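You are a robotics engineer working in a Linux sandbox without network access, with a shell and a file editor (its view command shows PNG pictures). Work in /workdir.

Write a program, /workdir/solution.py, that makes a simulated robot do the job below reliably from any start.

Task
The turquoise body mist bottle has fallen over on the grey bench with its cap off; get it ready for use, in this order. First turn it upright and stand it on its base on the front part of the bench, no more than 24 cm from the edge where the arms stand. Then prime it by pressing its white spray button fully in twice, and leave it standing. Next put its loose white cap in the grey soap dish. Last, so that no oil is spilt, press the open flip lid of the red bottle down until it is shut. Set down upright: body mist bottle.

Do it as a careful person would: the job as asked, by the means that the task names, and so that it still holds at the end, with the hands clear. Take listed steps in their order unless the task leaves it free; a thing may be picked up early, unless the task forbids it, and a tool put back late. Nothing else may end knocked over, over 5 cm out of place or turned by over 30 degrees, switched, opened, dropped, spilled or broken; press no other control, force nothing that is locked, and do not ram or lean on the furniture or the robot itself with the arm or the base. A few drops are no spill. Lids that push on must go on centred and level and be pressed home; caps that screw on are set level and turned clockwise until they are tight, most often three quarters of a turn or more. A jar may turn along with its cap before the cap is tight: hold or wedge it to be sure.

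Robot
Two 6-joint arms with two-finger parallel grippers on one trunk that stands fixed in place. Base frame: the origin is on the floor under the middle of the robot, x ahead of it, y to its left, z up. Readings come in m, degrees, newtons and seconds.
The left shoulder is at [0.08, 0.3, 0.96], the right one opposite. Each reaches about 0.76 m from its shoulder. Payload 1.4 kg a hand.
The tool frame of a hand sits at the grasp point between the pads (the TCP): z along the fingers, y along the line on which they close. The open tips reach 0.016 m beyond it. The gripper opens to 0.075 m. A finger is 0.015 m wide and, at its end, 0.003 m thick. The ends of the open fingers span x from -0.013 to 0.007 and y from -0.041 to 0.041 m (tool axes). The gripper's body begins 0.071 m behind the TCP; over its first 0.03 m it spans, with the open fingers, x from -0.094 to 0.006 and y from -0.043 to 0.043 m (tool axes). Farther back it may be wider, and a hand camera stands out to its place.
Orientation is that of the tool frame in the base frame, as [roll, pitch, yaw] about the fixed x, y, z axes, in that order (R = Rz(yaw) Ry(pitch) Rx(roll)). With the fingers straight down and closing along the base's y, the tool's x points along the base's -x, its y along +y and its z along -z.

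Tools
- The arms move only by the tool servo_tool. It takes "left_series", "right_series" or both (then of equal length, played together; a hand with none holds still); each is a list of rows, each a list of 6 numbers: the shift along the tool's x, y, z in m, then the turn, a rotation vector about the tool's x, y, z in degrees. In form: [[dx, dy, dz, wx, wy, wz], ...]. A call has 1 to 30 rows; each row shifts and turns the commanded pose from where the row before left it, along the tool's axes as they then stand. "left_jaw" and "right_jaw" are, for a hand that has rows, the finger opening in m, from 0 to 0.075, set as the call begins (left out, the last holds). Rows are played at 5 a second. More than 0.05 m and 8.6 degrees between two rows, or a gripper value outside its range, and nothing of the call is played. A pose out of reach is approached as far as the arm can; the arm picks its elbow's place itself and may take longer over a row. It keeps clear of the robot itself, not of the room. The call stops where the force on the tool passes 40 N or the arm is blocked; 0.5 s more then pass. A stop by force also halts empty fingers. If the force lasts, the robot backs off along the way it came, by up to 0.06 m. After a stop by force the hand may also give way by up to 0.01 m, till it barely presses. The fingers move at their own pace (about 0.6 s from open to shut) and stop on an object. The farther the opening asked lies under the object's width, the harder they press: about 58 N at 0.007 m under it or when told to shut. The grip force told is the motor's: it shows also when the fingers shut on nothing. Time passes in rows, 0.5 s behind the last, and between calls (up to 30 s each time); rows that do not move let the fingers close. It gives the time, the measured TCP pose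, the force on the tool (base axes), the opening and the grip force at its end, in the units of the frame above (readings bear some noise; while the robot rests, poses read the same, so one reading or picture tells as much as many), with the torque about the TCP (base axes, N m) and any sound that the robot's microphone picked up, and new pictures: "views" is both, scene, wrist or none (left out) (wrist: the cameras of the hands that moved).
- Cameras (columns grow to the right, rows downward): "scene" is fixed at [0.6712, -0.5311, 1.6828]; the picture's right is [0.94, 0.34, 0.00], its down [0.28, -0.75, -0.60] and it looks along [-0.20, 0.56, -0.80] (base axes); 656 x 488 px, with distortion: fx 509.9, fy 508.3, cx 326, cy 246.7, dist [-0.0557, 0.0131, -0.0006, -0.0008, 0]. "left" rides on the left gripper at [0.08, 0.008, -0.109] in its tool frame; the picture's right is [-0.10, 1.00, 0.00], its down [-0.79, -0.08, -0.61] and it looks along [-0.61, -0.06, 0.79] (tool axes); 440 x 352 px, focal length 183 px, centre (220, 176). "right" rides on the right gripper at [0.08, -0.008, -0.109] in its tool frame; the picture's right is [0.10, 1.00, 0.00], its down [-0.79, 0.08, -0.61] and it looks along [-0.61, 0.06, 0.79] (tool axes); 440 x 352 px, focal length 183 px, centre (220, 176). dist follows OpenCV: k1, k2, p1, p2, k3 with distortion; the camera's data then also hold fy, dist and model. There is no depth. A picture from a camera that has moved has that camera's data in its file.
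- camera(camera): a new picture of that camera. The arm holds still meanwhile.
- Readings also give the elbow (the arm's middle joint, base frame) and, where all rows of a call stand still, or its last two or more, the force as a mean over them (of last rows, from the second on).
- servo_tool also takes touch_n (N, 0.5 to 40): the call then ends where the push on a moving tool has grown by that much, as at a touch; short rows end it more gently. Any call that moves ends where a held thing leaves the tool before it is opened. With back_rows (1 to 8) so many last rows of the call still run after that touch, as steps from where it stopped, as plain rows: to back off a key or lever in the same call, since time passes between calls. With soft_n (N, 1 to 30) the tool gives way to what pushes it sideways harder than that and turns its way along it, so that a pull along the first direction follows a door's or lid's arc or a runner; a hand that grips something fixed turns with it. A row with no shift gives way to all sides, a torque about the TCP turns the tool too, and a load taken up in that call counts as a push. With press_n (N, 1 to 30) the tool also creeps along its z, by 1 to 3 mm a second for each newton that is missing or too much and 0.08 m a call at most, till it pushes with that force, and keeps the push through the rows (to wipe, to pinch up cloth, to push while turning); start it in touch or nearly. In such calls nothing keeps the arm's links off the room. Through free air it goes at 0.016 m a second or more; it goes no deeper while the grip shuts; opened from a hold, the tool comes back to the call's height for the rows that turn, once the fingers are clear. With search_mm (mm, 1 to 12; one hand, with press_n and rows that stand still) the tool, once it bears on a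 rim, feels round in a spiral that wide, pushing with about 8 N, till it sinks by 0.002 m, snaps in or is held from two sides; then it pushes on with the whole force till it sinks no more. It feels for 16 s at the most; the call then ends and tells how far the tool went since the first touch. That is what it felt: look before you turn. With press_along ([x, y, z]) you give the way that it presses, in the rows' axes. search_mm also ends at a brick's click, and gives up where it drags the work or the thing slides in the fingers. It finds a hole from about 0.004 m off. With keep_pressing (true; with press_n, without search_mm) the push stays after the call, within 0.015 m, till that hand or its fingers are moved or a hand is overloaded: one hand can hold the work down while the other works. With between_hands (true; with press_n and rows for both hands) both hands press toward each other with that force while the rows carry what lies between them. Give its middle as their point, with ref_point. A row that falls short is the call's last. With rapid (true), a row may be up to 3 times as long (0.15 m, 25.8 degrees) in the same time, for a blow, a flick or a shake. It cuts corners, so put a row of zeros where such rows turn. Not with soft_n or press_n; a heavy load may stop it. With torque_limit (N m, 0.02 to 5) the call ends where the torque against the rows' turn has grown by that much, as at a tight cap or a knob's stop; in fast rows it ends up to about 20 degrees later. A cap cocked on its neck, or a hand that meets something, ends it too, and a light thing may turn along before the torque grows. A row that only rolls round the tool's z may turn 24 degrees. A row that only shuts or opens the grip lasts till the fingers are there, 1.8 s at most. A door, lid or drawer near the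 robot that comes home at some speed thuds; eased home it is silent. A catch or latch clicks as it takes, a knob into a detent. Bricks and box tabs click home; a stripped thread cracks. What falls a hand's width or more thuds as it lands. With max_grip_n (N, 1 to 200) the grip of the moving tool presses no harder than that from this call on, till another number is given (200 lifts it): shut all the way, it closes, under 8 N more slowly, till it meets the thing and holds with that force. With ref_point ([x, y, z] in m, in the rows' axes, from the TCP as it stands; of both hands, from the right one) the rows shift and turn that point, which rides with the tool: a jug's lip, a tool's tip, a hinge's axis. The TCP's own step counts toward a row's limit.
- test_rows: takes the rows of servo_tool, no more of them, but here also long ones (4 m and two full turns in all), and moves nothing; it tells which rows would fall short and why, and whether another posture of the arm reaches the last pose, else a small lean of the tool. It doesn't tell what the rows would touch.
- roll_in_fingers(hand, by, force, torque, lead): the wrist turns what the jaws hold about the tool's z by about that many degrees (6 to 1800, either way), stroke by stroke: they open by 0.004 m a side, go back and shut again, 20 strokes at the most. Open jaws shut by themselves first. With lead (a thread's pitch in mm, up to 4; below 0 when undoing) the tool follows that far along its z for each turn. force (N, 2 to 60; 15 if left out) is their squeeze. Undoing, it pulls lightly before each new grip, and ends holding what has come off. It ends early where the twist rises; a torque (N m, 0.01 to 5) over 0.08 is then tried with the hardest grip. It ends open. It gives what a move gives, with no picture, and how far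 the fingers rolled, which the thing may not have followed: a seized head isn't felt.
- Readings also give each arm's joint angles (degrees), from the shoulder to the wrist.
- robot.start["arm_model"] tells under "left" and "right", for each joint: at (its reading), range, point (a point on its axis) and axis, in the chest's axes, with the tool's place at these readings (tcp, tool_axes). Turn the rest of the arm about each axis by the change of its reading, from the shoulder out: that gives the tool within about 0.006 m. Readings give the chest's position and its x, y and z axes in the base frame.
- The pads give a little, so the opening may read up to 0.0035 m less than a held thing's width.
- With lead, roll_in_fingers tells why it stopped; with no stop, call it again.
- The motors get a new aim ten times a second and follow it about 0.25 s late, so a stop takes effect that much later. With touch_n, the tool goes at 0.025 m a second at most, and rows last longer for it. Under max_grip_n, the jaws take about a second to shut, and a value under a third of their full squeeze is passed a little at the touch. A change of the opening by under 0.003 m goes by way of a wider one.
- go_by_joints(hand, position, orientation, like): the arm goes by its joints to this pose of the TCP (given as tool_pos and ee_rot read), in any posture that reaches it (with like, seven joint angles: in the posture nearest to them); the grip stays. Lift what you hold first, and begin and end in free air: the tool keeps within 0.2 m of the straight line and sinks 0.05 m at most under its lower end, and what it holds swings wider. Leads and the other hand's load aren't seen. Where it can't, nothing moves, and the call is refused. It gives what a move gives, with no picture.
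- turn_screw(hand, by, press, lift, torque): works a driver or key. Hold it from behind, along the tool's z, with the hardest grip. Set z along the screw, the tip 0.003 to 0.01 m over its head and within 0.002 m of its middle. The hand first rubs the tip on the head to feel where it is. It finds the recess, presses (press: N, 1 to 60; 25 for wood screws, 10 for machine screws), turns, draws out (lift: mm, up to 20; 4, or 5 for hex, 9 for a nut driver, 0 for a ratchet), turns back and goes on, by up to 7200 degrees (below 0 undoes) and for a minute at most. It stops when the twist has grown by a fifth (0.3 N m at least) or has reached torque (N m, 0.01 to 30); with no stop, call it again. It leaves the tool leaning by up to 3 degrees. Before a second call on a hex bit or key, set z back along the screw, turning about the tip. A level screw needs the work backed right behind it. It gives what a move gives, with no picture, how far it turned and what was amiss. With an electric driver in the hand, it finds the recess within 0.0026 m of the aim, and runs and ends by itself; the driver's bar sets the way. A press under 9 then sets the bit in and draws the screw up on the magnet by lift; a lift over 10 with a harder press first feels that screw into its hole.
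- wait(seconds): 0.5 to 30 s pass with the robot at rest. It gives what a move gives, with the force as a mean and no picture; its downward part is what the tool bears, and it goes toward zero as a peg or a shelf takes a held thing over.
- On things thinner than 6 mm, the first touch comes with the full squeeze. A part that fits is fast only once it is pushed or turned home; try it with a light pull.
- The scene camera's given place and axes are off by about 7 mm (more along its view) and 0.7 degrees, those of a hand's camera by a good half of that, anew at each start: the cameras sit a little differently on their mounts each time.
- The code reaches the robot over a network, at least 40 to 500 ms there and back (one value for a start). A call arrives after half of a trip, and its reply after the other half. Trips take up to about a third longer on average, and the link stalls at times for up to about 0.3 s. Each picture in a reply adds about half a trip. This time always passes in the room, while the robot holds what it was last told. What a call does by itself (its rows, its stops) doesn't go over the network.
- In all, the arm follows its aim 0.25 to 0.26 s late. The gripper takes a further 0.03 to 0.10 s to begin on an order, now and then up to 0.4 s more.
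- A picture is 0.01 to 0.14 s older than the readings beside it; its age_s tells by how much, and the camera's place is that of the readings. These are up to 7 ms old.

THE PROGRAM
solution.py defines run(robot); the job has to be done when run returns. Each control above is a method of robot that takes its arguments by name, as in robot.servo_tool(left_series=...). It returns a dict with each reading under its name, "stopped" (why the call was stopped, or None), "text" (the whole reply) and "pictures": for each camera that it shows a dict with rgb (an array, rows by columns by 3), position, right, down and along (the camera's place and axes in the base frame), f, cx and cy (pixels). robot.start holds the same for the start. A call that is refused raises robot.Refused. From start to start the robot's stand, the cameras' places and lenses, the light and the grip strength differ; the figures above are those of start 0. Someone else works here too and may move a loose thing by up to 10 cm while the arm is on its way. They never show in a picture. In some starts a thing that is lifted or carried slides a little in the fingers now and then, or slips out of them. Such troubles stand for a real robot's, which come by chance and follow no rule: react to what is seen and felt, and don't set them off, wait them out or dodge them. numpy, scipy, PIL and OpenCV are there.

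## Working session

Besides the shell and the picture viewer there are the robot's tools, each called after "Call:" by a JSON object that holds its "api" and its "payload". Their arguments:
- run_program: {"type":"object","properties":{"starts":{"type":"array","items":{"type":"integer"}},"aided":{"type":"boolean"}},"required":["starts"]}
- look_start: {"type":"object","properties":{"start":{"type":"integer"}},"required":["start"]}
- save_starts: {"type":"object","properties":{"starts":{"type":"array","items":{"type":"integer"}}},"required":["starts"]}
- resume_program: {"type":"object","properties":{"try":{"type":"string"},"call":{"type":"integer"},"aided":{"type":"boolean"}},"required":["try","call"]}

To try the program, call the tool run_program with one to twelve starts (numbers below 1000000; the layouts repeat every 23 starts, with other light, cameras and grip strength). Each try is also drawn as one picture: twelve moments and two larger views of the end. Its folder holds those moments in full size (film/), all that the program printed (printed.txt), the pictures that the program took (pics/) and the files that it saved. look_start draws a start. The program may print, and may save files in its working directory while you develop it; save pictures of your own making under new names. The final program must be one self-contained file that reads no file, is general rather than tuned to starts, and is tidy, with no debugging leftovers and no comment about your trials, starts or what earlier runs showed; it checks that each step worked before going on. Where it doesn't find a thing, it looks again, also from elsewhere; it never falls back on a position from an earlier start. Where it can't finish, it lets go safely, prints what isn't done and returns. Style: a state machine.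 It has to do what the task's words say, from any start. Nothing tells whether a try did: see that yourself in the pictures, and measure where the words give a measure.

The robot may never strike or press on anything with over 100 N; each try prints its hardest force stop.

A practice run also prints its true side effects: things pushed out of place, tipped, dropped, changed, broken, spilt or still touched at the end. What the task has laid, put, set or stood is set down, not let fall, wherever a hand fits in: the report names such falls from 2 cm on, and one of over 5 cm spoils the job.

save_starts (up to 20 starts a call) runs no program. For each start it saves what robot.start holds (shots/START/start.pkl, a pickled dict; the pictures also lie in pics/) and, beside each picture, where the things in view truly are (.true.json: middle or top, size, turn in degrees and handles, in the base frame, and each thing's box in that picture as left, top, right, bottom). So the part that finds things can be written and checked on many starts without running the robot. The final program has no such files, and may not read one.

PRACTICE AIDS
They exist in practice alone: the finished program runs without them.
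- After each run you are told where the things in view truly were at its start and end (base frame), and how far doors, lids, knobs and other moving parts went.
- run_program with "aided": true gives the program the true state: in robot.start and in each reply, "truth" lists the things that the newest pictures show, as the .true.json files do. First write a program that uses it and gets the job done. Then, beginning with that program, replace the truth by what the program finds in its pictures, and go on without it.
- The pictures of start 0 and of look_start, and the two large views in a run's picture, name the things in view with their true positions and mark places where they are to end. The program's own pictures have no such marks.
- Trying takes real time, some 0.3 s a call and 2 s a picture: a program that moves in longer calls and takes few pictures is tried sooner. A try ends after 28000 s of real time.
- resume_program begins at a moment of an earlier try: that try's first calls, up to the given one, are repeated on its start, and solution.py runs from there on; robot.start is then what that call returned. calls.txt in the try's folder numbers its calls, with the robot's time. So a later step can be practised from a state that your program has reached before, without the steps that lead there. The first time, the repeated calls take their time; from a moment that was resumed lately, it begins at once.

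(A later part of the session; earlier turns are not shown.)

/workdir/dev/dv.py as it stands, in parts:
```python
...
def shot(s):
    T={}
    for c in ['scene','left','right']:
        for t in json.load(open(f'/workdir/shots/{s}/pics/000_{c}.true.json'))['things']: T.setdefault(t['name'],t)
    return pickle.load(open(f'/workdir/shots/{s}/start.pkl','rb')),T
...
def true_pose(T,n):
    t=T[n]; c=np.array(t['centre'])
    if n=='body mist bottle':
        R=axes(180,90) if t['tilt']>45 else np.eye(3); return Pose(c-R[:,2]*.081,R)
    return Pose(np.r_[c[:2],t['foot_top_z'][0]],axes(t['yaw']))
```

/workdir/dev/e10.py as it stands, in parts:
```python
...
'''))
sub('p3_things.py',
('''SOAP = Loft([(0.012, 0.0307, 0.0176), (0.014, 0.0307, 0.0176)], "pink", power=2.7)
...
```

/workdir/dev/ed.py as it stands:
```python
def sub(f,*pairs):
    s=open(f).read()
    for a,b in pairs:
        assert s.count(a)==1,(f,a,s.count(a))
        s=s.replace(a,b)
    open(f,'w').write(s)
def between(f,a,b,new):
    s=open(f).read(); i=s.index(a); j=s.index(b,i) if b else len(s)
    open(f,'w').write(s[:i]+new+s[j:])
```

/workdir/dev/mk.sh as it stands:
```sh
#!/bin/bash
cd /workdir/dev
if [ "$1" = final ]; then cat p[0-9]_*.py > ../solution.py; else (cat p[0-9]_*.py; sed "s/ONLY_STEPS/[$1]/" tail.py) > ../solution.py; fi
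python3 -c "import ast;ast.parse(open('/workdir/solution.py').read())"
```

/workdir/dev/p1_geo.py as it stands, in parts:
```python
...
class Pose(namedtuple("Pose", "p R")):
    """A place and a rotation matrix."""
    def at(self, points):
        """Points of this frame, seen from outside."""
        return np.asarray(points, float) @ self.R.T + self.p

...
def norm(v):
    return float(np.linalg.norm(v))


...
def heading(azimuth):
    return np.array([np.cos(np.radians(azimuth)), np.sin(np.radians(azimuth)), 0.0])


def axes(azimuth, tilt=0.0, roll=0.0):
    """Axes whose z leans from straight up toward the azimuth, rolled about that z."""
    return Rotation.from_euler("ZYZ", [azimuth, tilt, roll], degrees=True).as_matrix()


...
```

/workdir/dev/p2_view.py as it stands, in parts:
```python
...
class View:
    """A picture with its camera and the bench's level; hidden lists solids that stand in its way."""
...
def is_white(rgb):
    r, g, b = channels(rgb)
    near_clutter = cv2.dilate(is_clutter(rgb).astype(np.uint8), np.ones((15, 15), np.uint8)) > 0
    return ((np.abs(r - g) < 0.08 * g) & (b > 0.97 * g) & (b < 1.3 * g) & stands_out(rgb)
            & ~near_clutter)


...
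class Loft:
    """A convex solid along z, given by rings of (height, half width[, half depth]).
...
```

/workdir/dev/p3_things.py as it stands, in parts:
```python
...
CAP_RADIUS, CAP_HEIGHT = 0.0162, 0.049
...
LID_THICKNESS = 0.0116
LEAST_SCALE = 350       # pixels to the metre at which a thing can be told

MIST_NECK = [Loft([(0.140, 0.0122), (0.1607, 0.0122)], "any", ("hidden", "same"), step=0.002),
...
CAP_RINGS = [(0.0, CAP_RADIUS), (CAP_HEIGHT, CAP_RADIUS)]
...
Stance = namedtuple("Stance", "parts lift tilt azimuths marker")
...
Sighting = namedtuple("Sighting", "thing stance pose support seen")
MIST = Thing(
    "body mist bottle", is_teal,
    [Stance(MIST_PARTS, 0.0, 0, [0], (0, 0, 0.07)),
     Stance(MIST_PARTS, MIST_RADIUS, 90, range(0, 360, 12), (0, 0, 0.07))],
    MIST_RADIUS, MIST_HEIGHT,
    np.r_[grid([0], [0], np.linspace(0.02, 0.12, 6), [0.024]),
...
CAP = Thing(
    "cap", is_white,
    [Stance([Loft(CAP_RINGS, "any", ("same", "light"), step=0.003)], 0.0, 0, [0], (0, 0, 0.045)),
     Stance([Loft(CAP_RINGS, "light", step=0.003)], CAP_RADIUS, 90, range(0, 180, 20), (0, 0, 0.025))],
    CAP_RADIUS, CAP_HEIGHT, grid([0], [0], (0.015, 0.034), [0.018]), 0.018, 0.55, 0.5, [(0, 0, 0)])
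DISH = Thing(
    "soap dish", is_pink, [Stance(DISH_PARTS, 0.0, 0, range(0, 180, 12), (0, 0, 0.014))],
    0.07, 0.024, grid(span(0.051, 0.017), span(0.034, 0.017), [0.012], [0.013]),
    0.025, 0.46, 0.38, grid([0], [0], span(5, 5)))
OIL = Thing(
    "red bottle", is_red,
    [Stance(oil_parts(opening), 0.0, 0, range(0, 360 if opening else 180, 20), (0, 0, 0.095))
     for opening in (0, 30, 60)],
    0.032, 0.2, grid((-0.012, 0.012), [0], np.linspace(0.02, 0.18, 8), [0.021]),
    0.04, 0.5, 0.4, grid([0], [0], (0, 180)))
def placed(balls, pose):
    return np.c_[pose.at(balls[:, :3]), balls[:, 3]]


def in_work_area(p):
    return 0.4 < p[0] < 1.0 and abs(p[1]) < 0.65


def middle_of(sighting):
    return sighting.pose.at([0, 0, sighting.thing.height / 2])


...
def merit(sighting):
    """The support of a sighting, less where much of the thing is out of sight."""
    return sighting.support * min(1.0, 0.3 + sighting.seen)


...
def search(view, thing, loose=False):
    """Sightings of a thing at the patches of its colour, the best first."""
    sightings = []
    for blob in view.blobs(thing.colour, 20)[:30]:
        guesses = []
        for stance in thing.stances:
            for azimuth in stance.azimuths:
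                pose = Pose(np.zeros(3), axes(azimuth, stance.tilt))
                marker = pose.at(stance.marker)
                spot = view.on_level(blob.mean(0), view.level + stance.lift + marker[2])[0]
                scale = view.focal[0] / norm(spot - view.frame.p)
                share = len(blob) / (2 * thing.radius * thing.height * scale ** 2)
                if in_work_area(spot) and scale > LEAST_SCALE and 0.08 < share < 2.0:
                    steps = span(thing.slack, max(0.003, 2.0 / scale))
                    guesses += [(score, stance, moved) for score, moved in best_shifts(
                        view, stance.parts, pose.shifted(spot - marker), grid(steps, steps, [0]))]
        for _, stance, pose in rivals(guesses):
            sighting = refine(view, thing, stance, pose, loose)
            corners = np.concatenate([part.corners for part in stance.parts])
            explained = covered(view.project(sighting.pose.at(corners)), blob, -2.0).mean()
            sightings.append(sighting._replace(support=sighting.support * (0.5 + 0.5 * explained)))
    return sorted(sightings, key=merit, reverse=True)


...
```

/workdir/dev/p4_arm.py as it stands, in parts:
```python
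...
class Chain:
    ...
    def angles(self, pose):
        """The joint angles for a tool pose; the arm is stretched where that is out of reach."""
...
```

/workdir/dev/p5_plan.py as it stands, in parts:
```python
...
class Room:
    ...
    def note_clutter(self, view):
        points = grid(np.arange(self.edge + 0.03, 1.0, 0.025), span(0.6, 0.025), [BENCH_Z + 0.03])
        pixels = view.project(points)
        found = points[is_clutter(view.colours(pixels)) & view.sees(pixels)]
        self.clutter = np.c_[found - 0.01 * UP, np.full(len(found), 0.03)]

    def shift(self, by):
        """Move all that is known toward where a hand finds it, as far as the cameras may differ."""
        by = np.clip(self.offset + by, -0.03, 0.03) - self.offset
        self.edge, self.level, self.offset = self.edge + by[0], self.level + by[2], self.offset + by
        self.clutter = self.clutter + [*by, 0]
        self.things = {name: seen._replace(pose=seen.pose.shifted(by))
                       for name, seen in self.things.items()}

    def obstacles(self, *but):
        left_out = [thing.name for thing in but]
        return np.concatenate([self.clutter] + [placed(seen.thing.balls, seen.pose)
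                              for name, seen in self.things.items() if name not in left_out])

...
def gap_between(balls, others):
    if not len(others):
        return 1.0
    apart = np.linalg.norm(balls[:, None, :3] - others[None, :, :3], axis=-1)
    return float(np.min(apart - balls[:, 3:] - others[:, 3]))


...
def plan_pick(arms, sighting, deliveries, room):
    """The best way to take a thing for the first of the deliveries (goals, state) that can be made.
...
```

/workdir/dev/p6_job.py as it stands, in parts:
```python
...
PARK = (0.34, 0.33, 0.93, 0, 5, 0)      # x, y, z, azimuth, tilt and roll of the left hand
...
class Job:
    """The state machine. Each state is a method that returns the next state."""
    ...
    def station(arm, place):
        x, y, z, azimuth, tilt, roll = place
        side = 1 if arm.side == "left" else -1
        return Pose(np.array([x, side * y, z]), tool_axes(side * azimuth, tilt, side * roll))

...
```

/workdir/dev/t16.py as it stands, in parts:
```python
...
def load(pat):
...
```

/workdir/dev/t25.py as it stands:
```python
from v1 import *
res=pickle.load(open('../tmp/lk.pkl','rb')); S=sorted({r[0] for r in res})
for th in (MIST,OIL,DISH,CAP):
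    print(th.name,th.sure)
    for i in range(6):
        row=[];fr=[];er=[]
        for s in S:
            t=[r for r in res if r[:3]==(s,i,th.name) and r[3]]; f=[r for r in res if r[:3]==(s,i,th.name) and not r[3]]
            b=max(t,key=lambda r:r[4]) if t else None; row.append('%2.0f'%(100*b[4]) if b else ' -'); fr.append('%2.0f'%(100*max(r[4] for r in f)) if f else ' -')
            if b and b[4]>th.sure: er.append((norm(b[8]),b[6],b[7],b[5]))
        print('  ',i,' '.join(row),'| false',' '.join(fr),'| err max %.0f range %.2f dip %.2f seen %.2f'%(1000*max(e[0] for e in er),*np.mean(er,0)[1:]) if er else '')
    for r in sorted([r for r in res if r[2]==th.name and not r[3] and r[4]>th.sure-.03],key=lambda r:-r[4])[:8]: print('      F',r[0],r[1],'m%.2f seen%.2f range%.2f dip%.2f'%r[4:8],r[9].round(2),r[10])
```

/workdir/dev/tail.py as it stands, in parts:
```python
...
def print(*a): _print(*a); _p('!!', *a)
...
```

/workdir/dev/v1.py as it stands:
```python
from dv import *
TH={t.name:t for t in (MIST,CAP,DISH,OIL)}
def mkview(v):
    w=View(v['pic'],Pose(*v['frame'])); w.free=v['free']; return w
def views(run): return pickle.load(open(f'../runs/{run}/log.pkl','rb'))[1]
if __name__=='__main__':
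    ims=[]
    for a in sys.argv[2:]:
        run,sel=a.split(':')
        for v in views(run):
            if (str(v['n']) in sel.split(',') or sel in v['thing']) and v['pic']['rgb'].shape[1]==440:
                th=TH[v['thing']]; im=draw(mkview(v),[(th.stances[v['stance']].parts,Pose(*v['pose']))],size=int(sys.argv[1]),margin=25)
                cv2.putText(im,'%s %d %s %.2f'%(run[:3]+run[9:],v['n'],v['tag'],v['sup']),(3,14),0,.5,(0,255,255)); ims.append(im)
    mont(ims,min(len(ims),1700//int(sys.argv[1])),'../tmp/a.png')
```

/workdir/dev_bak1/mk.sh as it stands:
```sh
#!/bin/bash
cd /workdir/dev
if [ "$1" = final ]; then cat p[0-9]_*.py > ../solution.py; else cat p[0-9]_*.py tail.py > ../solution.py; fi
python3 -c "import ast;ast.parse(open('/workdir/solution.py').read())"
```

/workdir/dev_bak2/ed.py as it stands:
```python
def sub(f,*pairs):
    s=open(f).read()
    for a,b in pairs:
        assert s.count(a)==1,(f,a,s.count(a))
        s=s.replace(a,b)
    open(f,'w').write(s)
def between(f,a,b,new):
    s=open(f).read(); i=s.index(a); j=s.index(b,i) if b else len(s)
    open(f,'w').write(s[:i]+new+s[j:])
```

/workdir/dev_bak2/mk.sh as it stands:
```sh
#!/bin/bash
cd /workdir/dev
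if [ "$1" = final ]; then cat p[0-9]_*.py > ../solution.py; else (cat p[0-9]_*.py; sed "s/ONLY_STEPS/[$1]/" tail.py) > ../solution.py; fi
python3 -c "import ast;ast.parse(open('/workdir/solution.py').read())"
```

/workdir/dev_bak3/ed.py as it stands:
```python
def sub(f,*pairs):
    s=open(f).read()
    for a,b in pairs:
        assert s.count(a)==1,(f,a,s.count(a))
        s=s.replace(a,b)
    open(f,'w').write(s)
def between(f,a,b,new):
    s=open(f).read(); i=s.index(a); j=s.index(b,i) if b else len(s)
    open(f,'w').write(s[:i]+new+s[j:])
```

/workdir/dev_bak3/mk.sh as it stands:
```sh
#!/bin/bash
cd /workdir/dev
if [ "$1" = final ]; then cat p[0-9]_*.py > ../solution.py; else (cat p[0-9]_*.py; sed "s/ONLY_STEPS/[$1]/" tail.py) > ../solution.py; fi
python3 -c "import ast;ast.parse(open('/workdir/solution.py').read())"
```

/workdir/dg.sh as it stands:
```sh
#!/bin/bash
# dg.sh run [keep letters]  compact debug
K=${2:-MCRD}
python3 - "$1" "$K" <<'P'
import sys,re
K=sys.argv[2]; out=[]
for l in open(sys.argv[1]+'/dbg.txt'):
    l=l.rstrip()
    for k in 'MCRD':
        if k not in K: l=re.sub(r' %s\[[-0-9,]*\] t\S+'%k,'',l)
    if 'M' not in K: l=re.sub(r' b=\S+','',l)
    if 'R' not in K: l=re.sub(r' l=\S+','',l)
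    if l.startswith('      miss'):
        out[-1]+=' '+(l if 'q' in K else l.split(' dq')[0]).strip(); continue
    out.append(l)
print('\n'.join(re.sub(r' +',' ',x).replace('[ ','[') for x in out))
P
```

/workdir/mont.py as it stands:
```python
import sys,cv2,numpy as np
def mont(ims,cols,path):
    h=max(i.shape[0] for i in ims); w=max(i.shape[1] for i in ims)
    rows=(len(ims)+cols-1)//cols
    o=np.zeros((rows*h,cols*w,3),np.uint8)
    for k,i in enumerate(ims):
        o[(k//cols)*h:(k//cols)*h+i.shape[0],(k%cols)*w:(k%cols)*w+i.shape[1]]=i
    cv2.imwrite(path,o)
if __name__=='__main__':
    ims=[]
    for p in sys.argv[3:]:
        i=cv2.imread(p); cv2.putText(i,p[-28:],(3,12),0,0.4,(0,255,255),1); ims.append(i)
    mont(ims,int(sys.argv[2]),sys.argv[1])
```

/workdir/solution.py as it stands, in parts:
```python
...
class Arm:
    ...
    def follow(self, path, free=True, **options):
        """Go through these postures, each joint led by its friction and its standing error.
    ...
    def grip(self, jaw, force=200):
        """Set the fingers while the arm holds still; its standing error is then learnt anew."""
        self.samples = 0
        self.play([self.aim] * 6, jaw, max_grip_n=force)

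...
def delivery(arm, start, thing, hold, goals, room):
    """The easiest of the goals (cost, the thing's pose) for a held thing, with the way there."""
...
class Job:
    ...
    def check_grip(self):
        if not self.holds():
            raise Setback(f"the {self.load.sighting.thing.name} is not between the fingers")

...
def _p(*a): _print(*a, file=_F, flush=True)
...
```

View /workdir/tmp/a.png

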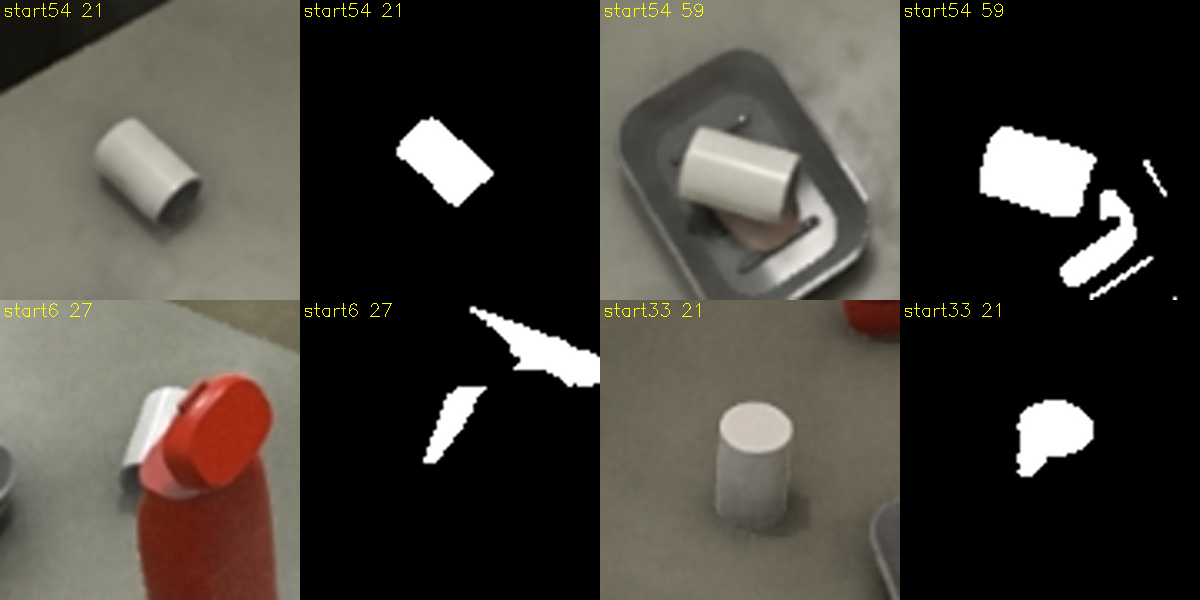

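```bash
cd /workdir/dev; python3 - <<'E'
from ed import *
sub('p3_things.py',
('''     Stance([Loft(CAP_RINGS, "light", step=0.003)], CAP_RADIUS, 90, range(0, 180, 20), (0, 0, 0.025))],''',
'''     Stance([Loft(CAP_RINGS, "light", ("other", "same"), step=0.003)], CAP_RADIUS, 90, range(0, 360, 20),
            (0, 0, 0.025))],'''),
('0.018, 0.55, 0.5, [(0, 0, 0)])','0.018, 0.55, 0.45, [(0, 0, 0)])'),
('''LEAST_SCALE = 350       # pixels to the metre at which a thing can be told
''',''),
('''                if in_work_area(spot) and scale > LEAST_SCALE and 0.08 < share < 2.0:''',
 '''                near_enough = scale * min(thing.radius, 0.0185) > 6.5
                if in_work_area(spot) and near_enough and 0.08 < share < 2.0:'''),
('''    return 0.4 < p[0] < 1.0 and abs(p[1]) < 0.65''','''    """Whether a place is ahead of the robot and about within the reach of a shoulder."""
    return p[0] > 0.4 and abs(p[1]) < 0.65 and np.hypot(p[0] - 0.08, abs(p[1]) - 0.3) < 0.8'''))
E
cat > t27.py <<'E'
from v1 import *
for run in sorted(glob.glob('../runs/028_*')):
    L,V,st,P=pickle.load(open(run+'/log.pkl','rb'))
    for v in V:
        T=v['truth']['spray cap']
        if v['thing']=='cap' and T['tilt']>45 and v['tag']=='search':
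            w=mkview(v); r=search(w,CAP,w.width==440); c=np.array(T['centre'])
            print(run[8:],v['n'],w.width,'was %.2f'%v['sup'],[(x.stance.tilt,round(float(merit(x)),2),int(1000*norm(middle_of(x)-c))) for x in r[:3]])
E
python3 t27.py;  python3 t20.py 0 100 | head -4; python3 t24.py; python3 t25.py | tail -15
```

```text
028_start54 21 656 was 0.56 [(90, 0.69, 11), (90, 0.69, 11), (90, 0.55, 704)]
028_start54 22 656 was 0.55 [(90, 0.69, 11), (90, 0.69, 11), (90, 0.56, 704)]
028_start54 23 656 was 0.56 [(90, 0.69, 11), (90, 0.69, 11), (90, 0.56, 704)]
028_start54 25 440 was 0.63 [(90, 0.37, 342), (0, 0.3, 337), (90, 0.21, 346)]
028_start54 27 656 was 0.54 [(90, 0.69, 11), (90, 0.68, 11), (90, 0.54, 704)]
028_start54 29 440 was 0.67 [(0, 0.3, 337), (90, 0.21, 238), (90, 0.21, 228)]
028_start54 31 656 was 0.54 [(90, 0.69, 11), (90, 0.69, 11), (90, 0.55, 704)]
028_start54 33 440 was 0.68 [(0, 0.31, 341), (90, 0.2, 232), (90, 0.19, 231)]
028_start54 34 656 was 0.53 [(90, 0.69, 11), (90, 0.69, 11), (90, 0.53, 704)]
028_start54 37 440 was 0.81 [(90, 0.81, 19), (90, 0.81, 19), (90, 0.75, 19)]
028_start54 59 656 was 0.68 [(90, 0.68, 17), (90, 0.68, 18), (90, 0.61, 17)]
028_start6 27 656 was 0.32 [(90, 0.32, 330), (90, 0.31, 70), (90, 0.29, 289)]
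028_start6 29 440 was 0.57 [(0, 0.43, 341), (90, 0.34, 341), (90, 0.3, 341)]
028_start6 30 656 was 0.34 [(90, 0.34, 300), (90, 0.34, 300), (90, 0.32, 330)]
028_start6 33 440 was 0.80 [(90, 0.8, 18), (90, 0.75, 18), (90, 0.75, 18)]
028_start6 57 656 was 0.55 [(90, 0.53, 26), (0, 0.45, 16), (90, 0.43, 26)]
028_start64 21 656 was 0.59 [(90, 0.61, 28), (90, 0.57, 28), (90, 0.45, 28)]
028_start64 27 656 was 0.52 [(90, 0.54, 3), (90, 0.51, 3), (0, 0.46, 447)]
028_start64 30 656 was 0.60 [(90, 0.61, 28), (90, 0.59, 28), (90, 0.58, 28)]
028_start64 51 656 was 0.67 [(90, 0.67, 44), (90, 0.66, 44), (90, 0.59, 44)]
body mist bottle true low [0.73 0.76 0.76 0.76 0.77] false high [0.52 0.53 0.53 0.56 0.59] least gap [0.26 0.26 0.3  0.31] missed []
red bottle true low [0.57 0.59 0.6  0.62 0.62] false high [0.   0.   0.   0.   0.44] least gap [0.34 0.57 0.59 0.6 ] missed []
soap dish true low [0.49 0.58 0.61 0.63 0.63] false high [0.33 0.33 0.35 0.41 0.42] least gap [0.23 0.31 0.31 0.33] missed []
cap true low [0.   0.59 0.6  0.6  0.6 ] false high [0.57 0.6  0.63 0.64 0.68] least gap [-0.34  0.04  0.06  0.07] missed [6]
cap 0.55
   0 64  -  -  -  -  -  -  -  -  - | false 37 21 42 47 32 31 39 31 36 43 | err max 58 range 0.47 dip 0.63 seen 1.00
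   1  -  -  -  -  -  -  -  -  -  - | false 32 26 34 26 26 20 27  - 15 16 
   2  -  -  -  -  -  -  -  -  -  - | false 35 46  - 51  - 25 33  -  -  - 
   3 73 76 81 65 70 66 75 84 73 78 | false 54 57 64 51 52 47 26 66 54 58 | err max 20 range 0.38 dip 0.72 seen 1.00
   4  - 68  -  -  - 91 93  -  -  - | false 31 33 28 35 25 36 30 27 34 29 | err max 22 range 0.35 dip 0.98 seen 0.81
   5  -  -  -  -  -  -  -  -  -  - | false 25  - 29 24  - 34 35 32 26 19 
      F 61 3 m0.66 seen1.00 range0.38 dip0.76 [ 0.59 -0.15  0.87] 90
      F 61 3 m0.66 seen1.00 range0.38 dip0.76 [ 0.59 -0.16  0.87] 90
      F 32 3 m0.64 seen1.00 range0.38 dip0.73 [ 0.59 -0.15  0.88] 90
      F 32 3 m0.63 seen1.00 range0.39 dip0.73 [ 0.59 -0.15  0.87] 90
      F t6 3 m0.58 seen1.00 range0.38 dip0.74 [ 0.59 -0.14  0.87] 90
      F 25 3 m0.57 seen1.00 range0.39 dip0.72 [ 0.59 -0.1   0.87] 90
      F t6 3 m0.56 seen1.00 range0.39 dip0.74 [ 0.59 -0.14  0.87] 90
      F 16 3 m0.54 seen1.00 range0.41 dip0.70 [ 0.61 -0.11  0.87] 90
```

```bash
cd /workdir/dev; python3 - <<'E'
from ed import *
sub('p2_view.py',('np.ones((15, 15), np.uint8)','np.ones((25, 25), np.uint8)'))
E
python3 t27.py | head -3; grep -l plan_pick t*.py; python3 - <<'E'
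import pickle,glob,numpy as np
for d in sorted(glob.glob('../runs/0[12]*')):
    try: L=pickle.load(open(d+'/log.pkl','rb'))[0]
    except Exception: continue
    prev={}
    for n,w,name,k,r,T in L:
        for nm in ('body mist bottle','spray cap','soap dish','hair oil bottle'):
            if nm in T and nm in prev and ('travel' in w or 'close_in' in w or 'view' in w or 'carry' in w and nm[0] in 'h') and 'set_mist' not in w and 'place_cap' not in w:
                e=np.array(T[nm]['centre'])-prev[nm]['centre']
                if np.linalg.norm(e)>.015 and abs(e[2])<.004: print(d[8:],n,w,nm,prev[nm]['centre'],e.round(3),prev[nm]['yaw'],T[nm]['yaw'])
        prev=T
E
```

```text
028_start54 21 656 was 0.56 [(90, 0.69, 11), (90, 0.69, 11), (90, 0.46, 9)]
028_start54 22 656 was 0.55 [(90, 0.69, 11), (90, 0.69, 11), (90, 0.46, 9)]
028_start54 23 656 was 0.56 [(90, 0.69, 11), (90, 0.69, 11), (90, 0.46, 9)]
014_start0 4 pick_mist/take/approach/travel body mist bottle [0.549, 0.18, 0.872] [ 0.066 -0.017  0.   ] -90.0 49.0
022_start11 6 pick_mist/take/approach/travel body mist bottle [0.549, 0.23, 0.872] [0.097 0.064 0.   ] -90.0 172.0
023_start19 6 pick_mist/take/approach/travel body mist bottle [0.599, 0.23, 0.872] [ 0.06  -0.016  0.   ] -90.0 52.0
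```

```bash
cd /workdir/dev; cat > t28.py <<'E'
from dv import *
from multiprocessing import Pool
import time
class R:
    def __init__(s,st): s.start=st
def one(a):
    s,k=a; rs=np.random.RandomState(1000*s+k); st,T=shot(s); j=Job(R(st)); v=View(st['pictures']['scene']); room=j.room
    c=np.array(T['body mist bottle']['centre']); room.edge=c[0]-.073; room.note_clutter(v)
    for th,n in ((CAP,'spray cap'),(DISH,'soap dish'),(OIL,'hair oil bottle')): room.things[th.name]=Sighting(th,th.stances[-1 if th is OIL else 0],true_pose(T,n),1,1)
    for arm in j.arms: arm.q=arm.chain.angles(j.station(arm,PARK))
    while True:
        d=rs.uniform(.04,.115)*heading(rs.uniform(0,360)); az=180+rs.uniform(-1,1)*float(sys.argv[1])
        Rm=axes(az,90); p=Pose(c+d-Rm[:,2]*.081,Rm)
        if min(p.p[0],p.at([0,0,.135])[0])>room.edge+.01 and gap_between(placed(MIST.balls,p),room.obstacles(MIST))>.01: break
    m=Sighting(MIST,MIST.stances[1],p,1,1); room.things[MIST.name]=m; room.shift(np.r_[rs.uniform(-.02,.02,2),0]); m=room.things[MIST.name]; t=time.process_time()
    try: pl=plan_pick(j.arms,m,[(standing_goals,'stand'),(lying_goals,'turn')],room); o=pl.state+'-'+pl.arm.side[0]
    except Setback: o='FAIL'
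    return s,o,np.round(middle_of(m)[:2],2),round(az-180),round(time.process_time()-t,1)
if __name__=='__main__':
    res=Pool(2).map(one,[(s,k) for s in (0,1,2) for k in range(int(sys.argv[2]))])
    print(Counter((r[0],r[1]) for r in res), 'max time',max(r[4] for r in res))
    for r in res:
        if r[1]=='FAIL': print(r)
E
time python3 t28.py 70 40; time python3 t28.py 180 30
```

```text
Counter({(0, 'stand-l'): 40, (1, 'stand-l'): 40, (2, 'stand-l'): 40}) max time 38.7
Still running in the background as job /tmp/bash_jobs.1000/7fe47e6ee31a (pid 8285).
real	2m16.400s
user	4m23.162s
sys	0m2.786s
```

```bash
cat /tmp/bash_jobs.1000/7fe47e6ee31a/stdout
```

```text
Counter({(0, 'stand-l'): 40, (1, 'stand-l'): 40, (2, 'stand-l'): 40}) max time 38.7
Counter({(0, 'stand-l'): 23, (1, 'stand-l'): 20, (2, 'stand-l'): 19, (2, 'turn-l'): 11, (0, 'turn-l'): 7, (1, 'turn-l'): 7, (1, 'FAIL'): 3}) max time 127.6
(1, 'FAIL', array([0.64, 0.19]), 89, 20.1)
(1, 'FAIL', array([0.69, 0.26]), -85, 13.3)
(1, 'FAIL', array([0.58, 0.13]), 102, 127.6)
```

```bash
cd /workdir/dev; cat > tail_drop2.py <<'E'

_carry = Job.carry; _ONCE = []
def _c(job, goals):
    if _ONCE: return _carry(job, goals)
    _ONCE.append(1); arm, sighting, hold, _ = job.load
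    rs = np.random.RandomState(int(abs(job.robot.start['left_contact_force'][0]) * 1000 + abs(job.robot.start['right_contact_force'][1]) * 77))
    goal, path = delivery(arm, arm.q, sighting.thing, hold, goals, job.room); k = max(2, int(len(path) * rs.uniform(.3, .95))); _p('drop at', k, len(path))
    arm.follow(path[:k]); arm.grip(0.062); arm.follow(path[k:] or path[-1:], jaw=0.0); job.check_grip()
    return goal
Job.carry = _c
E
./mk.sh 0; cat tail_drop2.py >> ../solution.py
```

```text
(no output)
```

Call:
{"api": "run_program", "payload": {"starts": [40,41,42,43,45,47], "aided": true}}

```text
start 40: the program ran to its end; ended at 147 s after 50 calls; force stops 0; side effects: none; picture: runs/029_start40/film.png
truly, at the start (base frame, m): body mist bottle middle [0.549, 0.23, 0.872], turned -90.0 degrees; bench front top [0.598, 0.0, 0.85], turned -180.0 degrees; body mist spray button middle [0.456, 0.23, 0.872], slid to -0.0 (shut 0.0, open 0.005); spray cap middle [0.57, -0.11, 0.874], turned -180.0 degrees; soap dish middle [0.67, -0.2, 0.862], turned -180.0 degrees; hair oil flip lid middle [0.67, 0.003, 1.031], turned to 60.0 degrees (shut 0.0, open 150.0); soap sliver middle [0.67, -0.2, 0.863], turned -174.0 degrees; hair oil bottle middle [0.67, -0.01, 0.932], turned 0.0 degrees; top bench drawer middle [0.727, 0.502, 0.729], slid to -0.0 (shut 0.0, open 0.475)
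truly, at the end (base frame, m): body mist bottle middle [0.537, 0.263, 0.931], turned -9.0 degrees; bench front top [0.598, 0.0, 0.85], turned -180.0 degrees; body mist spray button middle [0.537, 0.263, 1.024], slid to -0.0 (shut 0.0, open 0.005); spray cap middle [0.57, -0.11, 0.874], turned -180.0 degrees; soap dish middle [0.67, -0.2, 0.862], turned -180.0 degrees; hair oil flip lid middle [0.67, 0.003, 1.031], turned to 60.0 degrees (shut 0.0, open 150.0); soap sliver middle [0.67, -0.2, 0.863], turned -174.0 degrees
truly, parts that move: body mist spray button slides from 0 (shut) to 5 (open) mm: -0 at the start, -0 to -0 on the way, -0 at the end; hair oil flip lid turns from 0 (shut) to 150 (open) degrees: 60 at the start, 60 to 60 on the way, 60 at the end; top bench drawer slides from 0 (shut) to 475 (open) mm: -0 at the start, -0 to -0 on the way, -0 at the end; second bench drawer slides from 0 (shut) to 475 (open) mm: 0 at the start, 0 to 0 on the way, 0 at the end
stand_mist: the body mist bottle is not between the fingers
The job is done.

start 41: the program ran to its end; ended at 125 s after 47 calls; force stops 0; side effects: none; picture: runs/029_start41/film.png
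truly, at the start (base frame, m): body mist bottle middle [0.549, 0.18, 0.872], turned -90.0 degrees; bench front top [0.598, -0.05, 0.85], turned -180.0 degrees; body mist spray button middle [0.456, 0.18, 0.872], slid to -0.0 (shut 0.0, open 0.005); spray cap middle [0.57, -0.16, 0.874], turned -180.0 degrees; soap dish middle [0.67, -0.25, 0.862], turned -180.0 degrees; hair oil flip lid middle [0.67, -0.047, 1.031], turned to 60.0 degrees (shut 0.0, open 150.0); soap sliver middle [0.67, -0.25, 0.863], turned -174.0 degrees; hair oil bottle middle [0.67, -0.06, 0.932], turned 0.0 degrees; top bench drawer middle [0.727, 0.452, 0.729], slid to -0.0 (shut 0.0, open 0.475); rolled towel middle [0.619, -0.385, 0.513], turned -87.0 degrees
truly, at the end (base frame, m): body mist bottle middle [0.538, 0.301, 0.931], turned 8.0 degrees; bench front top [0.598, -0.05, 0.85], turned -180.0 degrees; body mist spray button middle [0.538, 0.301, 1.024], slid to -0.0 (shut 0.0, open 0.005); spray cap middle [0.57, -0.16, 0.874], turned -180.0 degrees; soap dish middle [0.67, -0.25, 0.862], turned -180.0 degrees; hair oil flip lid middle [0.67, -0.047, 1.031], turned to 60.0 degrees (shut 0.0, open 150.0); soap sliver middle [0.67, -0.25, 0.863], turned -174.0 degrees; hair oil bottle middle [0.67, -0.06, 0.932], turned 0.0 degrees
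truly, parts that move: body mist spray button slides from 0 (shut) to 5 (open) mm: -0 at the start, -0 to -0 on the way, -0 at the end; hair oil flip lid turns from 0 (shut) to 150 (open) degrees: 60 at the start, 60 to 60 on the way, 60 at the end; top bench drawer slides from 0 (shut) to 475 (open) mm: -0 at the start, -0 to -0 on the way, -0 at the end; second bench drawer slides from 0 (shut) to 475 (open) mm: 0 at the start, 0 to 0 on the way, 0 at the end
stand_mist: the body mist bottle is not between the fingers
The job is done.

start 42: the program ran to its end; ended at 204 s after 75 calls; force stops 0; side effects: none; picture: runs/029_start42/film.png
truly, at the start (base frame, m): body mist bottle middle [0.599, 0.23, 0.872], turned -90.0 degrees; bench front top [0.648, 0.0, 0.85], turned -180.0 degrees; body mist spray button middle [0.506, 0.23, 0.872], slid to -0.0 (shut 0.0, open 0.005); spray cap middle [0.62, -0.11, 0.874], turned -180.0 degrees; soap dish middle [0.72, -0.2, 0.862], turned -180.0 degrees; hair oil flip lid middle [0.72, 0.003, 1.031], turned to 60.0 degrees (shut 0.0, open 150.0); soap sliver middle [0.72, -0.2, 0.863], turned -174.0 degrees; hair oil bottle middle [0.72, -0.01, 0.932], turned 0.0 degrees
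truly, at the end (base frame, m): body mist bottle middle [0.589, 0.322, 0.931], turned 126.0 degrees; bench front top [0.648, 0.0, 0.85], turned -180.0 degrees; body mist spray button middle [0.589, 0.322, 1.024], slid to -0.0 (shut 0.0, open 0.005); spray cap middle [0.62, -0.11, 0.874], turned -180.0 degrees; soap dish middle [0.72, -0.2, 0.862], turned -180.0 degrees; hair oil flip lid middle [0.72, 0.003, 1.031], turned to 60.0 degrees (shut 0.0, open 150.0); soap sliver middle [0.72, -0.2, 0.863], turned -174.0 degrees
truly, parts that move: body mist spray button slides from 0 (shut) to 5 (open) mm: -0 at the start, -0 to -0 on the way, -0 at the end; hair oil flip lid turns from 0 (shut) to 150 (open) degrees: 60 at the start, 60 to 60 on the way, 60 at the end; top bench drawer slides from 0 (shut) to 475 (open) mm: -0 at the start, -0 to -0 on the way, -0 at the end; second bench drawer slides from 0 (shut) to 475 (open) mm: 0 at the start, 0 to 0 on the way, 0 at the end; left bench cupboard door turns from 0 (shut) to 108 (open) degrees: 0 at the start, 0 to 0 on the way, 0 at the end
stand_mist: the body mist bottle is not between the fingers
stand_mist: there is no way to set the body mist bottle down as it is held
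stand_mist: there is no way to set the body mist bottle down as it is held
stand_mist: there is no way to set the body mist bottle down as it is held
The job is done.

start 43: the program ran to its end; ended at 98 s after 39 calls; force stops 1, the hardest at 40 N; side effects: none; picture: runs/029_start43/film.png
truly, at the start (base frame, m): body mist bottle middle [0.549, 0.23, 0.872], turned -90.0 degrees; bench front top [0.598, 0.0, 0.85], turned -180.0 degrees; body mist spray button middle [0.456, 0.23, 0.872], slid to -0.0 (shut 0.0, open 0.005); spray cap middle [0.57, -0.11, 0.874], turned -180.0 degrees; soap dish middle [0.67, -0.2, 0.862], turned -180.0 degrees; hair oil flip lid middle [0.67, 0.003, 1.031], turned to 60.0 degrees (shut 0.0, open 150.0); soap sliver middle [0.67, -0.2, 0.863], turned -174.0 degrees; hair oil bottle middle [0.67, -0.01, 0.932], turned 0.0 degrees; top bench drawer middle [0.727, 0.502, 0.729], slid to -0.0 (shut 0.0, open 0.475)
truly, at the end (base frame, m): body mist bottle middle [0.537, 0.327, 0.931], turned 149.0 degrees; bench front top [0.598, 0.0, 0.85], turned -180.0 degrees; body mist spray button middle [0.537, 0.327, 1.024], slid to -0.0 (shut 0.0, open 0.005); spray cap middle [0.57, -0.11, 0.874], turned -180.0 degrees; soap dish middle [0.67, -0.2, 0.862], turned -180.0 degrees; hair oil flip lid middle [0.67, 0.003, 1.031], turned to 60.0 degrees (shut 0.0, open 150.0); soap sliver middle [0.67, -0.2, 0.863], turned -174.0 degrees
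truly, parts that move: body mist spray button slides from 0 (shut) to 5 (open) mm: -0 at the start, -0 to -0 on the way, -0 at the end; hair oil flip lid turns from 0 (shut) to 150 (open) degrees: 60 at the start, 60 to 60 on the way, 60 at the end; top bench drawer slides from 0 (shut) to 475 (open) mm: -0 at the start, -0 to -0 on the way, -0 at the end; second bench drawer slides from 0 (shut) to 475 (open) mm: 0 at the start, 0 to 0 on the way, 0 at the end
stand_mist: the left arm was held back
recover: the left arm was held back
review: the left arm was stopped: stopped in row 9 (left hand): the force on the tool passed its limit at 40 N (the readings are from after the stop); the commanded pose is now the measured one
recover: the left arm was held back
review: the left arm was held back
The job is done.

start 45: the program ran to its end; ended at 98 s after 37 calls; force stops 0; side effects: none; picture: runs/029_start45/film.png
truly, at the start (base frame, m): body mist bottle middle [0.549, 0.23, 0.872], turned -90.0 degrees; bench front top [0.598, 0.0, 0.85], turned -180.0 degrees; body mist spray button middle [0.456, 0.23, 0.872], slid to -0.0 (shut 0.0, open 0.005); spray cap middle [0.57, -0.11, 0.874], turned -180.0 degrees; soap dish middle [0.67, -0.2, 0.862], turned -180.0 degrees; hair oil flip lid middle [0.67, 0.003, 1.031], turned to 60.0 degrees (shut 0.0, open 150.0); soap sliver middle [0.67, -0.2, 0.863], turned -174.0 degrees; hair oil bottle middle [0.67, -0.01, 0.932], turned 0.0 degrees; top bench drawer middle [0.727, 0.502, 0.729], slid to -0.0 (shut 0.0, open 0.475)
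truly, at the end (base frame, m): body mist bottle middle [0.54, 0.323, 0.931], turned -92.0 degrees; bench front top [0.598, 0.0, 0.85], turned -180.0 degrees; body mist spray button middle [0.54, 0.323, 1.024], slid to -0.0 (shut 0.0, open 0.005); spray cap middle [0.57, -0.11, 0.874], turned -180.0 degrees; soap dish middle [0.67, -0.2, 0.862], turned -180.0 degrees; hair oil flip lid middle [0.67, 0.003, 1.031], turned to 60.0 degrees (shut 0.0, open 150.0); soap sliver middle [0.67, -0.2, 0.863], turned -174.0 degrees
truly, parts that move: body mist spray button slides from 0 (shut) to 5 (open) mm: -0 at the start, -0 to -0 on the way, -0 at the end; hair oil flip lid turns from 0 (shut) to 150 (open) degrees: 60 at the start, 60 to 60 on the way, 60 at the end; top bench drawer slides from 0 (shut) to 475 (open) mm: -0 at the start, -0 to -0 on the way, -0 at the end; second bench drawer slides from 0 (shut) to 475 (open) mm: 0 at the start, 0 to 0 on the way, 0 at the end
stand_mist: the left arm was held back
recover: the left arm was held back
review: the left arm was held back
The job is done.

start 47: the program ran to its end; ended at 89 s after 34 calls; force stops 0; side effects: none; picture: runs/029_start47/film.png
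truly, at the start (base frame, m): body mist bottle middle [0.599, 0.23, 0.872], turned -90.0 degrees; bench front top [0.648, 0.0, 0.85], turned -180.0 degrees; body mist spray button middle [0.506, 0.23, 0.872], slid to -0.0 (shut 0.0, open 0.005); spray cap middle [0.62, -0.11, 0.874], turned -180.0 degrees; soap dish middle [0.72, -0.2, 0.862], turned -180.0 degrees; hair oil flip lid middle [0.72, 0.003, 1.031], turned to 60.0 degrees (shut 0.0, open 150.0); soap sliver middle [0.72, -0.2, 0.863], turned -174.0 degrees; hair oil bottle middle [0.72, -0.01, 0.932], turned 0.0 degrees
truly, at the end (base frame, m): body mist bottle middle [0.587, 0.268, 0.931], turned 9.0 degrees; bench front top [0.648, 0.0, 0.85], turned -180.0 degrees; body mist spray button middle [0.587, 0.268, 1.024], slid to -0.0 (shut 0.0, open 0.005); spray cap middle [0.62, -0.11, 0.874], turned -180.0 degrees; soap dish middle [0.72, -0.2, 0.862], turned -180.0 degrees; hair oil flip lid middle [0.72, 0.003, 1.031], turned to 60.0 degrees (shut 0.0, open 150.0); soap sliver middle [0.72, -0.2, 0.863], turned -174.0 degrees
truly, parts that move: body mist spray button slides from 0 (shut) to 5 (open) mm: -0 at the start, -0 to -0 on the way, -0 at the end; hair oil flip lid turns from 0 (shut) to 150 (open) degrees: 60 at the start, 60 to 60 on the way, 60 at the end; top bench drawer slides from 0 (shut) to 475 (open) mm: -0 at the start, -0 to -0 on the way, -0 at the end; second bench drawer slides from 0 (shut) to 475 (open) mm: 0 at the start, 0 to 0 on the way, 0 at the end
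The job is done.
```

```bash
cd /workdir; for s in 43 45; do ./dg.sh runs/029_start$s Mq | grep -v "search \(cap\|red\|soap\)" | cut -c1-210 | sed -n '12,34p'; echo; done
```

```text
 14 t35 pick_mist/take/settle l n12 [556.4 230.9 889.8] g43.9 | M[548,228,895] t90 b=-0.0 miss [-1.1 -0.6 -1.4] dq [0.06 0.08 0.08 0.13 -0.12 -0.11] bias [-0.02 -0.87 -0.49 -0.94 0.07 0.05]
drop at 24 32
 15 t42 stand_mist/set_mist_down/_c l n29 [539. 324.6 958.7] g43.9 | M[532,324,970] t21 b=-0.0 miss [4. -3.3 1.7] dq [-0.04 -0.1 -1.13 -0.23 -1.63 0.64] bias [-0. -0.82 -0.27 -0.83 0.89 -0.27]
 16 t44 stand_mist/set_mist_down/_c/grip l n6 [539.2 326.3 961.2] g61.9 | M[545,319,933] t10 b=-0.0
 17 t47 stand_mist/set_mist_down/_c l n12 [545. 325.3 962.3] g44.5 | M[539,324,932] t4 b=-0.0 miss [3.4 -1.9 7.3] dq [0.1 -0.81 -0.28 -0.86 -0.12 -0.6 ] bias [-0. -0.06 -0.01 -0.01 1. 0.31]
 held body mist bottle st1 sup0.30 seen0.29 p[548. 336. 922.] tilt5.8 az-99 err[7.2 3.8 70.2]
 slid [33.1 0. -12.7] swung 6.6
 19 t50 stand_mist/set_mist_down/lower_onto/glide l n7 [544.1 330. 961.1] g44.2 | M[538,327,932] t2 b=-0.0 miss [2.5 1.6 19.1] dq [0.1 -0.99 -0.74 0.23 2.93 -0.03] bias [-0. 0.89 0.69 -0.23 -1.3 0.31]
 20 t53 stand_mist/set_mist_down/lower_onto/settle l n12 [543.4 331.5 959.5] g44.1 | M[538,327,932] t2 b=-0.0 miss [1.9 2.5 17.5] dq [0.06 -1.04 0.05 -0.66 3.42 -0.07] bias [-0.06 1.87 0.64 0.39 -4.55 0.37]
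 21 t56 stand_mist/set_mist_down/lower_onto/settle l n12 [543.3 331.5 958.2] g44.1 | M[538,327,931] t0 b=-0.0 miss [1.8 1.9 16.2] dq [0.05 -0.78 -0.63 0.38 2.68 -0.02] bias [-0.11 2.61 1.24 0.03 -7.09 0.39]
 22 t59 stand_mist/set_mist_down/lower_onto/settle l n12 [543.8 331.8 957.7] g44.1 | M[538,327,931] t0 b=-0.0 miss [2.3 2.2 15.7] dq [-0. -0.76 -0.54 0.12 2.68 -0.39] bias [-0.11 3.33 1.75 -0.08 -9.64 0.76]
 23 t61 stand_mist/set_mist_down/lower_onto/lower/glide l n5 [543.9 331.9 957.8] g44.1 | M[538,327,931] t0 b=-0.0 miss [0.1 0.2 5.1] dq [0. -0.42 -0.34 0.57 0.19 -0.2 ] bias [-0.11 3.33 1.75 -0.08 -9.64 0.76]
 24 t63 stand_mist/set_mist_down/lower_onto/lower/glide l n5 [543.8 332.3 957.3] g44.0 | M[538,327,931] t0 b=-0.0 miss [-0. 1.1 9.6] dq [-0. -0.66 -0.38 0.78 1.1 -0.27] bias [-0.11 3.33 1.75 -0.08 -9.64 0.76]
 held body mist bottle st1 sup0.33 seen0.26 p[548. 347. 920.] tilt10.4 az-99 err[7.7 5.1 69. ]
 slid [37.2 0.1 -11.7] swung 7.3
 26 t65 stand_mist/set_mist_down/let_go/grip l n6 [530.6 324.8 886.8] g75.0 | M[538,327,931] t0 b=-0.0
 27 t69 stand_mist/set_mist_down/let_go/draw_back l n15 [501.4 273.3 886.6] g75.0 | M[537,327,931] t0 b=-0.0
 28 t71 stand_mist/set_mist_down/let_go/draw_back l n6 [491.8 269. 866.5] g74.9 | M[537,327,931] t0 b=-0.0 miss [-9.6 -4.3 -20.1] dq [-0.04 1.46 0.32 -0.02 -4.06 2.08] bias [-0.11 3.33 1.75 -0.08 -9.64 0.76]
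!! stand_mist: the left arm was held back
 29 t74 recover/draw_back l n12 [467.3 232.8 878. ] g75.0 | M[537,327,931] t0 b=-0.0
 30 t76 recover/draw_back l n6 [463.5 232.1 873.4] g74.9 | M[537,327,931] t0 b=-0.0 miss [-4. -1.7 -4.6] dq [-0.14 0.27 0.05 -0.11 -1.69 1.74] bias [-0.11 3.33 1.75 -0.08 -9.64 0.76]
!! recover: the left arm was held back
 31 t78 review/park/travel l n24 [429.4 246.6 867.4] g75.0 stopped in row 9 (left hand): the force on the tool passed its limit at 40 N (the readings are from after the stop); the commanded pose is now the meas

 13 t36 pick_mist/take/close_in/glide l n10 [714.9 259.3 875.8] g75.0 | M[709,250,872] t90 b=-0.0 miss [1. 0. 2.] dq [0.06 -0.07 -0.08 -0.24 0.25 -0.2 ] bias [-0.03 0.09 -0.38 0.2 -0.01 0.11]
 14 t39 pick_mist/take/grip l n6 [715.7 259.7 876. ] g45.4 | M[712,256,872] t90 b=-0.0
 15 t41 pick_mist/take/glide l n8 [710.2 260.6 886.1] g45.3 | M[706,257,882] t88 b=-0.0 miss [-5.5 0.9 -14.9] dq [-0.02 1.34 -0.63 1.78 -0.04 -0.04] bias [-0.03 -1.19 0.21 -1.48 -0.01 0.11]
 16 t44 pick_mist/take/settle l n13 [713.6 258.8 895.6] g45.3 | M[710,255,891] t90 b=-0.0 miss [-2.1 -0.8 -5.4] dq [0.06 -0.12 1.09 -0.32 -0.1 0.18] bias [-0.08 -1.1 -0.6 -1.24 0.06 -0.02]
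drop at 26 32
 17 t51 stand_mist/set_mist_down/_c l n30 [559.6 330.4 963.8] g45.3 | M[559,325,967] t14 b=-0.0 miss [1.8 3.7 0. ] dq [0.06 -0.47 0.23 -0.86 1.63 0.12] bias [-0.11 -0.86 -0.72 -0.91 -0.75 -0.08]
 18 t54 stand_mist/set_mist_down/_c/grip l n6 [558.1 330.7 959.2] g62.2 | M[561,343,932] t3 b=-0.0
 19 t56 stand_mist/set_mist_down/_c l n10 [540.1 339.4 966.4] g44.3 | M[535,344,933] t8 b=-0.0 miss [4.7 4.1 5.6] dq [-0.22 -0.08 -1.07 -0.49 0.24 -0.25] bias [0.1 -0.86 0.3 -0.44 -0.98 0.14]
 held body mist bottle st1 sup0.38 seen0.58 p[534. 356. 865.] tilt2.7 az-100 err[-2.1 8.4 12.5]
 slid [-35.7 0.2 6.1] swung 2.0
 21 t59 stand_mist/set_mist_down/lower_onto/glide l n7 [540.1 336.4 965.9] g44.3 | M[535,343,933] t9 b=-0.0 miss [4.6 1.1 18.1] dq [-0.41 -1.08 -0.82 -0.39 -2.3 0.35] bias [0.1 0.17 1.07 -0.08 0.73 0.14]
 22 t62 stand_mist/set_mist_down/lower_onto/settle l n12 [539.3 335.4 965.1] g44.2 | M[535,342,933] t8 b=-0.0 miss [3.8 0.1 17.3] dq [-0.26 -1.47 -0.15 -0.98 -1.96 0.21] bias [0.35 1.57 1.21 0.85 2.59 -0.05]
 23 t65 stand_mist/set_mist_down/lower_onto/settle l n12 [539.7 334.9 963.8] g44.2 | M[535,342,933] t8 b=-0.0 miss [4.2 -0.4 16. ] dq [-0.16 -0.99 -0.76 -0.4 -1.83 -0.09] bias [0.5 2.51 1.94 1.23 4.33 0.03]
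 24 t68 stand_mist/set_mist_down/lower_onto/settle l n12 [540.2 333.3 963. ] g44.2 | M[536,340,933] t7 b=-0.0 miss [4.7 -2. 15.2] dq [0.04 -1.12 -0.3 -1.02 -1.87 0.33] bias [0.46 3.58 2.22 2.2 6.11 -0.28]
 25 t70 stand_mist/set_mist_down/lower_onto/lower/glide l n5 [540. 331.8 963.4] g44.2 | M[536,339,933] t7 b=-0.0 miss [-0.2 -1. 5.4] dq [-0. -0.6 0.11 0.02 -0.55 0.16] bias [0.46 3.58 2.22 2.2 6.11 -0.28]
 26 t71 stand_mist/set_mist_down/lower_onto/lower/glide l n5 [540.6 330.4 962.5] g44.2 | M[536,338,933] t6 b=-0.0 miss [0.3 -2.3 9.5] dq [0. -0.66 -0.28 0.35 -1.36 0.07] bias [0.46 3.58 2.22 2.2 6.11 -0.28]
 held body mist bottle st1 sup0.30 seen0.65 p[544. 335. 853.] tilt3.6 az176 err[2.9 -3.1 1.1]
 slid [-32.8 -0.9 17.7] swung 1.7
 28 t74 stand_mist/set_mist_down/let_go/grip l n6 [520.7 333.8 898.6] g75.0 | M[542,326,931] t0 b=-0.0
 29 t78 stand_mist/set_mist_down/let_go/draw_back l n15 [484.7 366.4 912.4] g75.0 | M[540,323,931] t0 b=-0.0
 30 t79 stand_mist/set_mist_down/let_go/draw_back l n6 [461. 365.3 876.8] g75.0 | M[540,323,931] t0 b=-0.0 miss [-23.7 -1.1 -35.6] dq [0.29 3.22 1.73 2.09 4.93 -0.61] bias [0.46 3.58 2.22 2.2 6.11 -0.28]
!! stand_mist: the left arm was held back
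 31 t82 recover/draw_back l n11 [440.8 384.5 881.1] g75.0 | M[540,323,931] t0 b=-0.0
```

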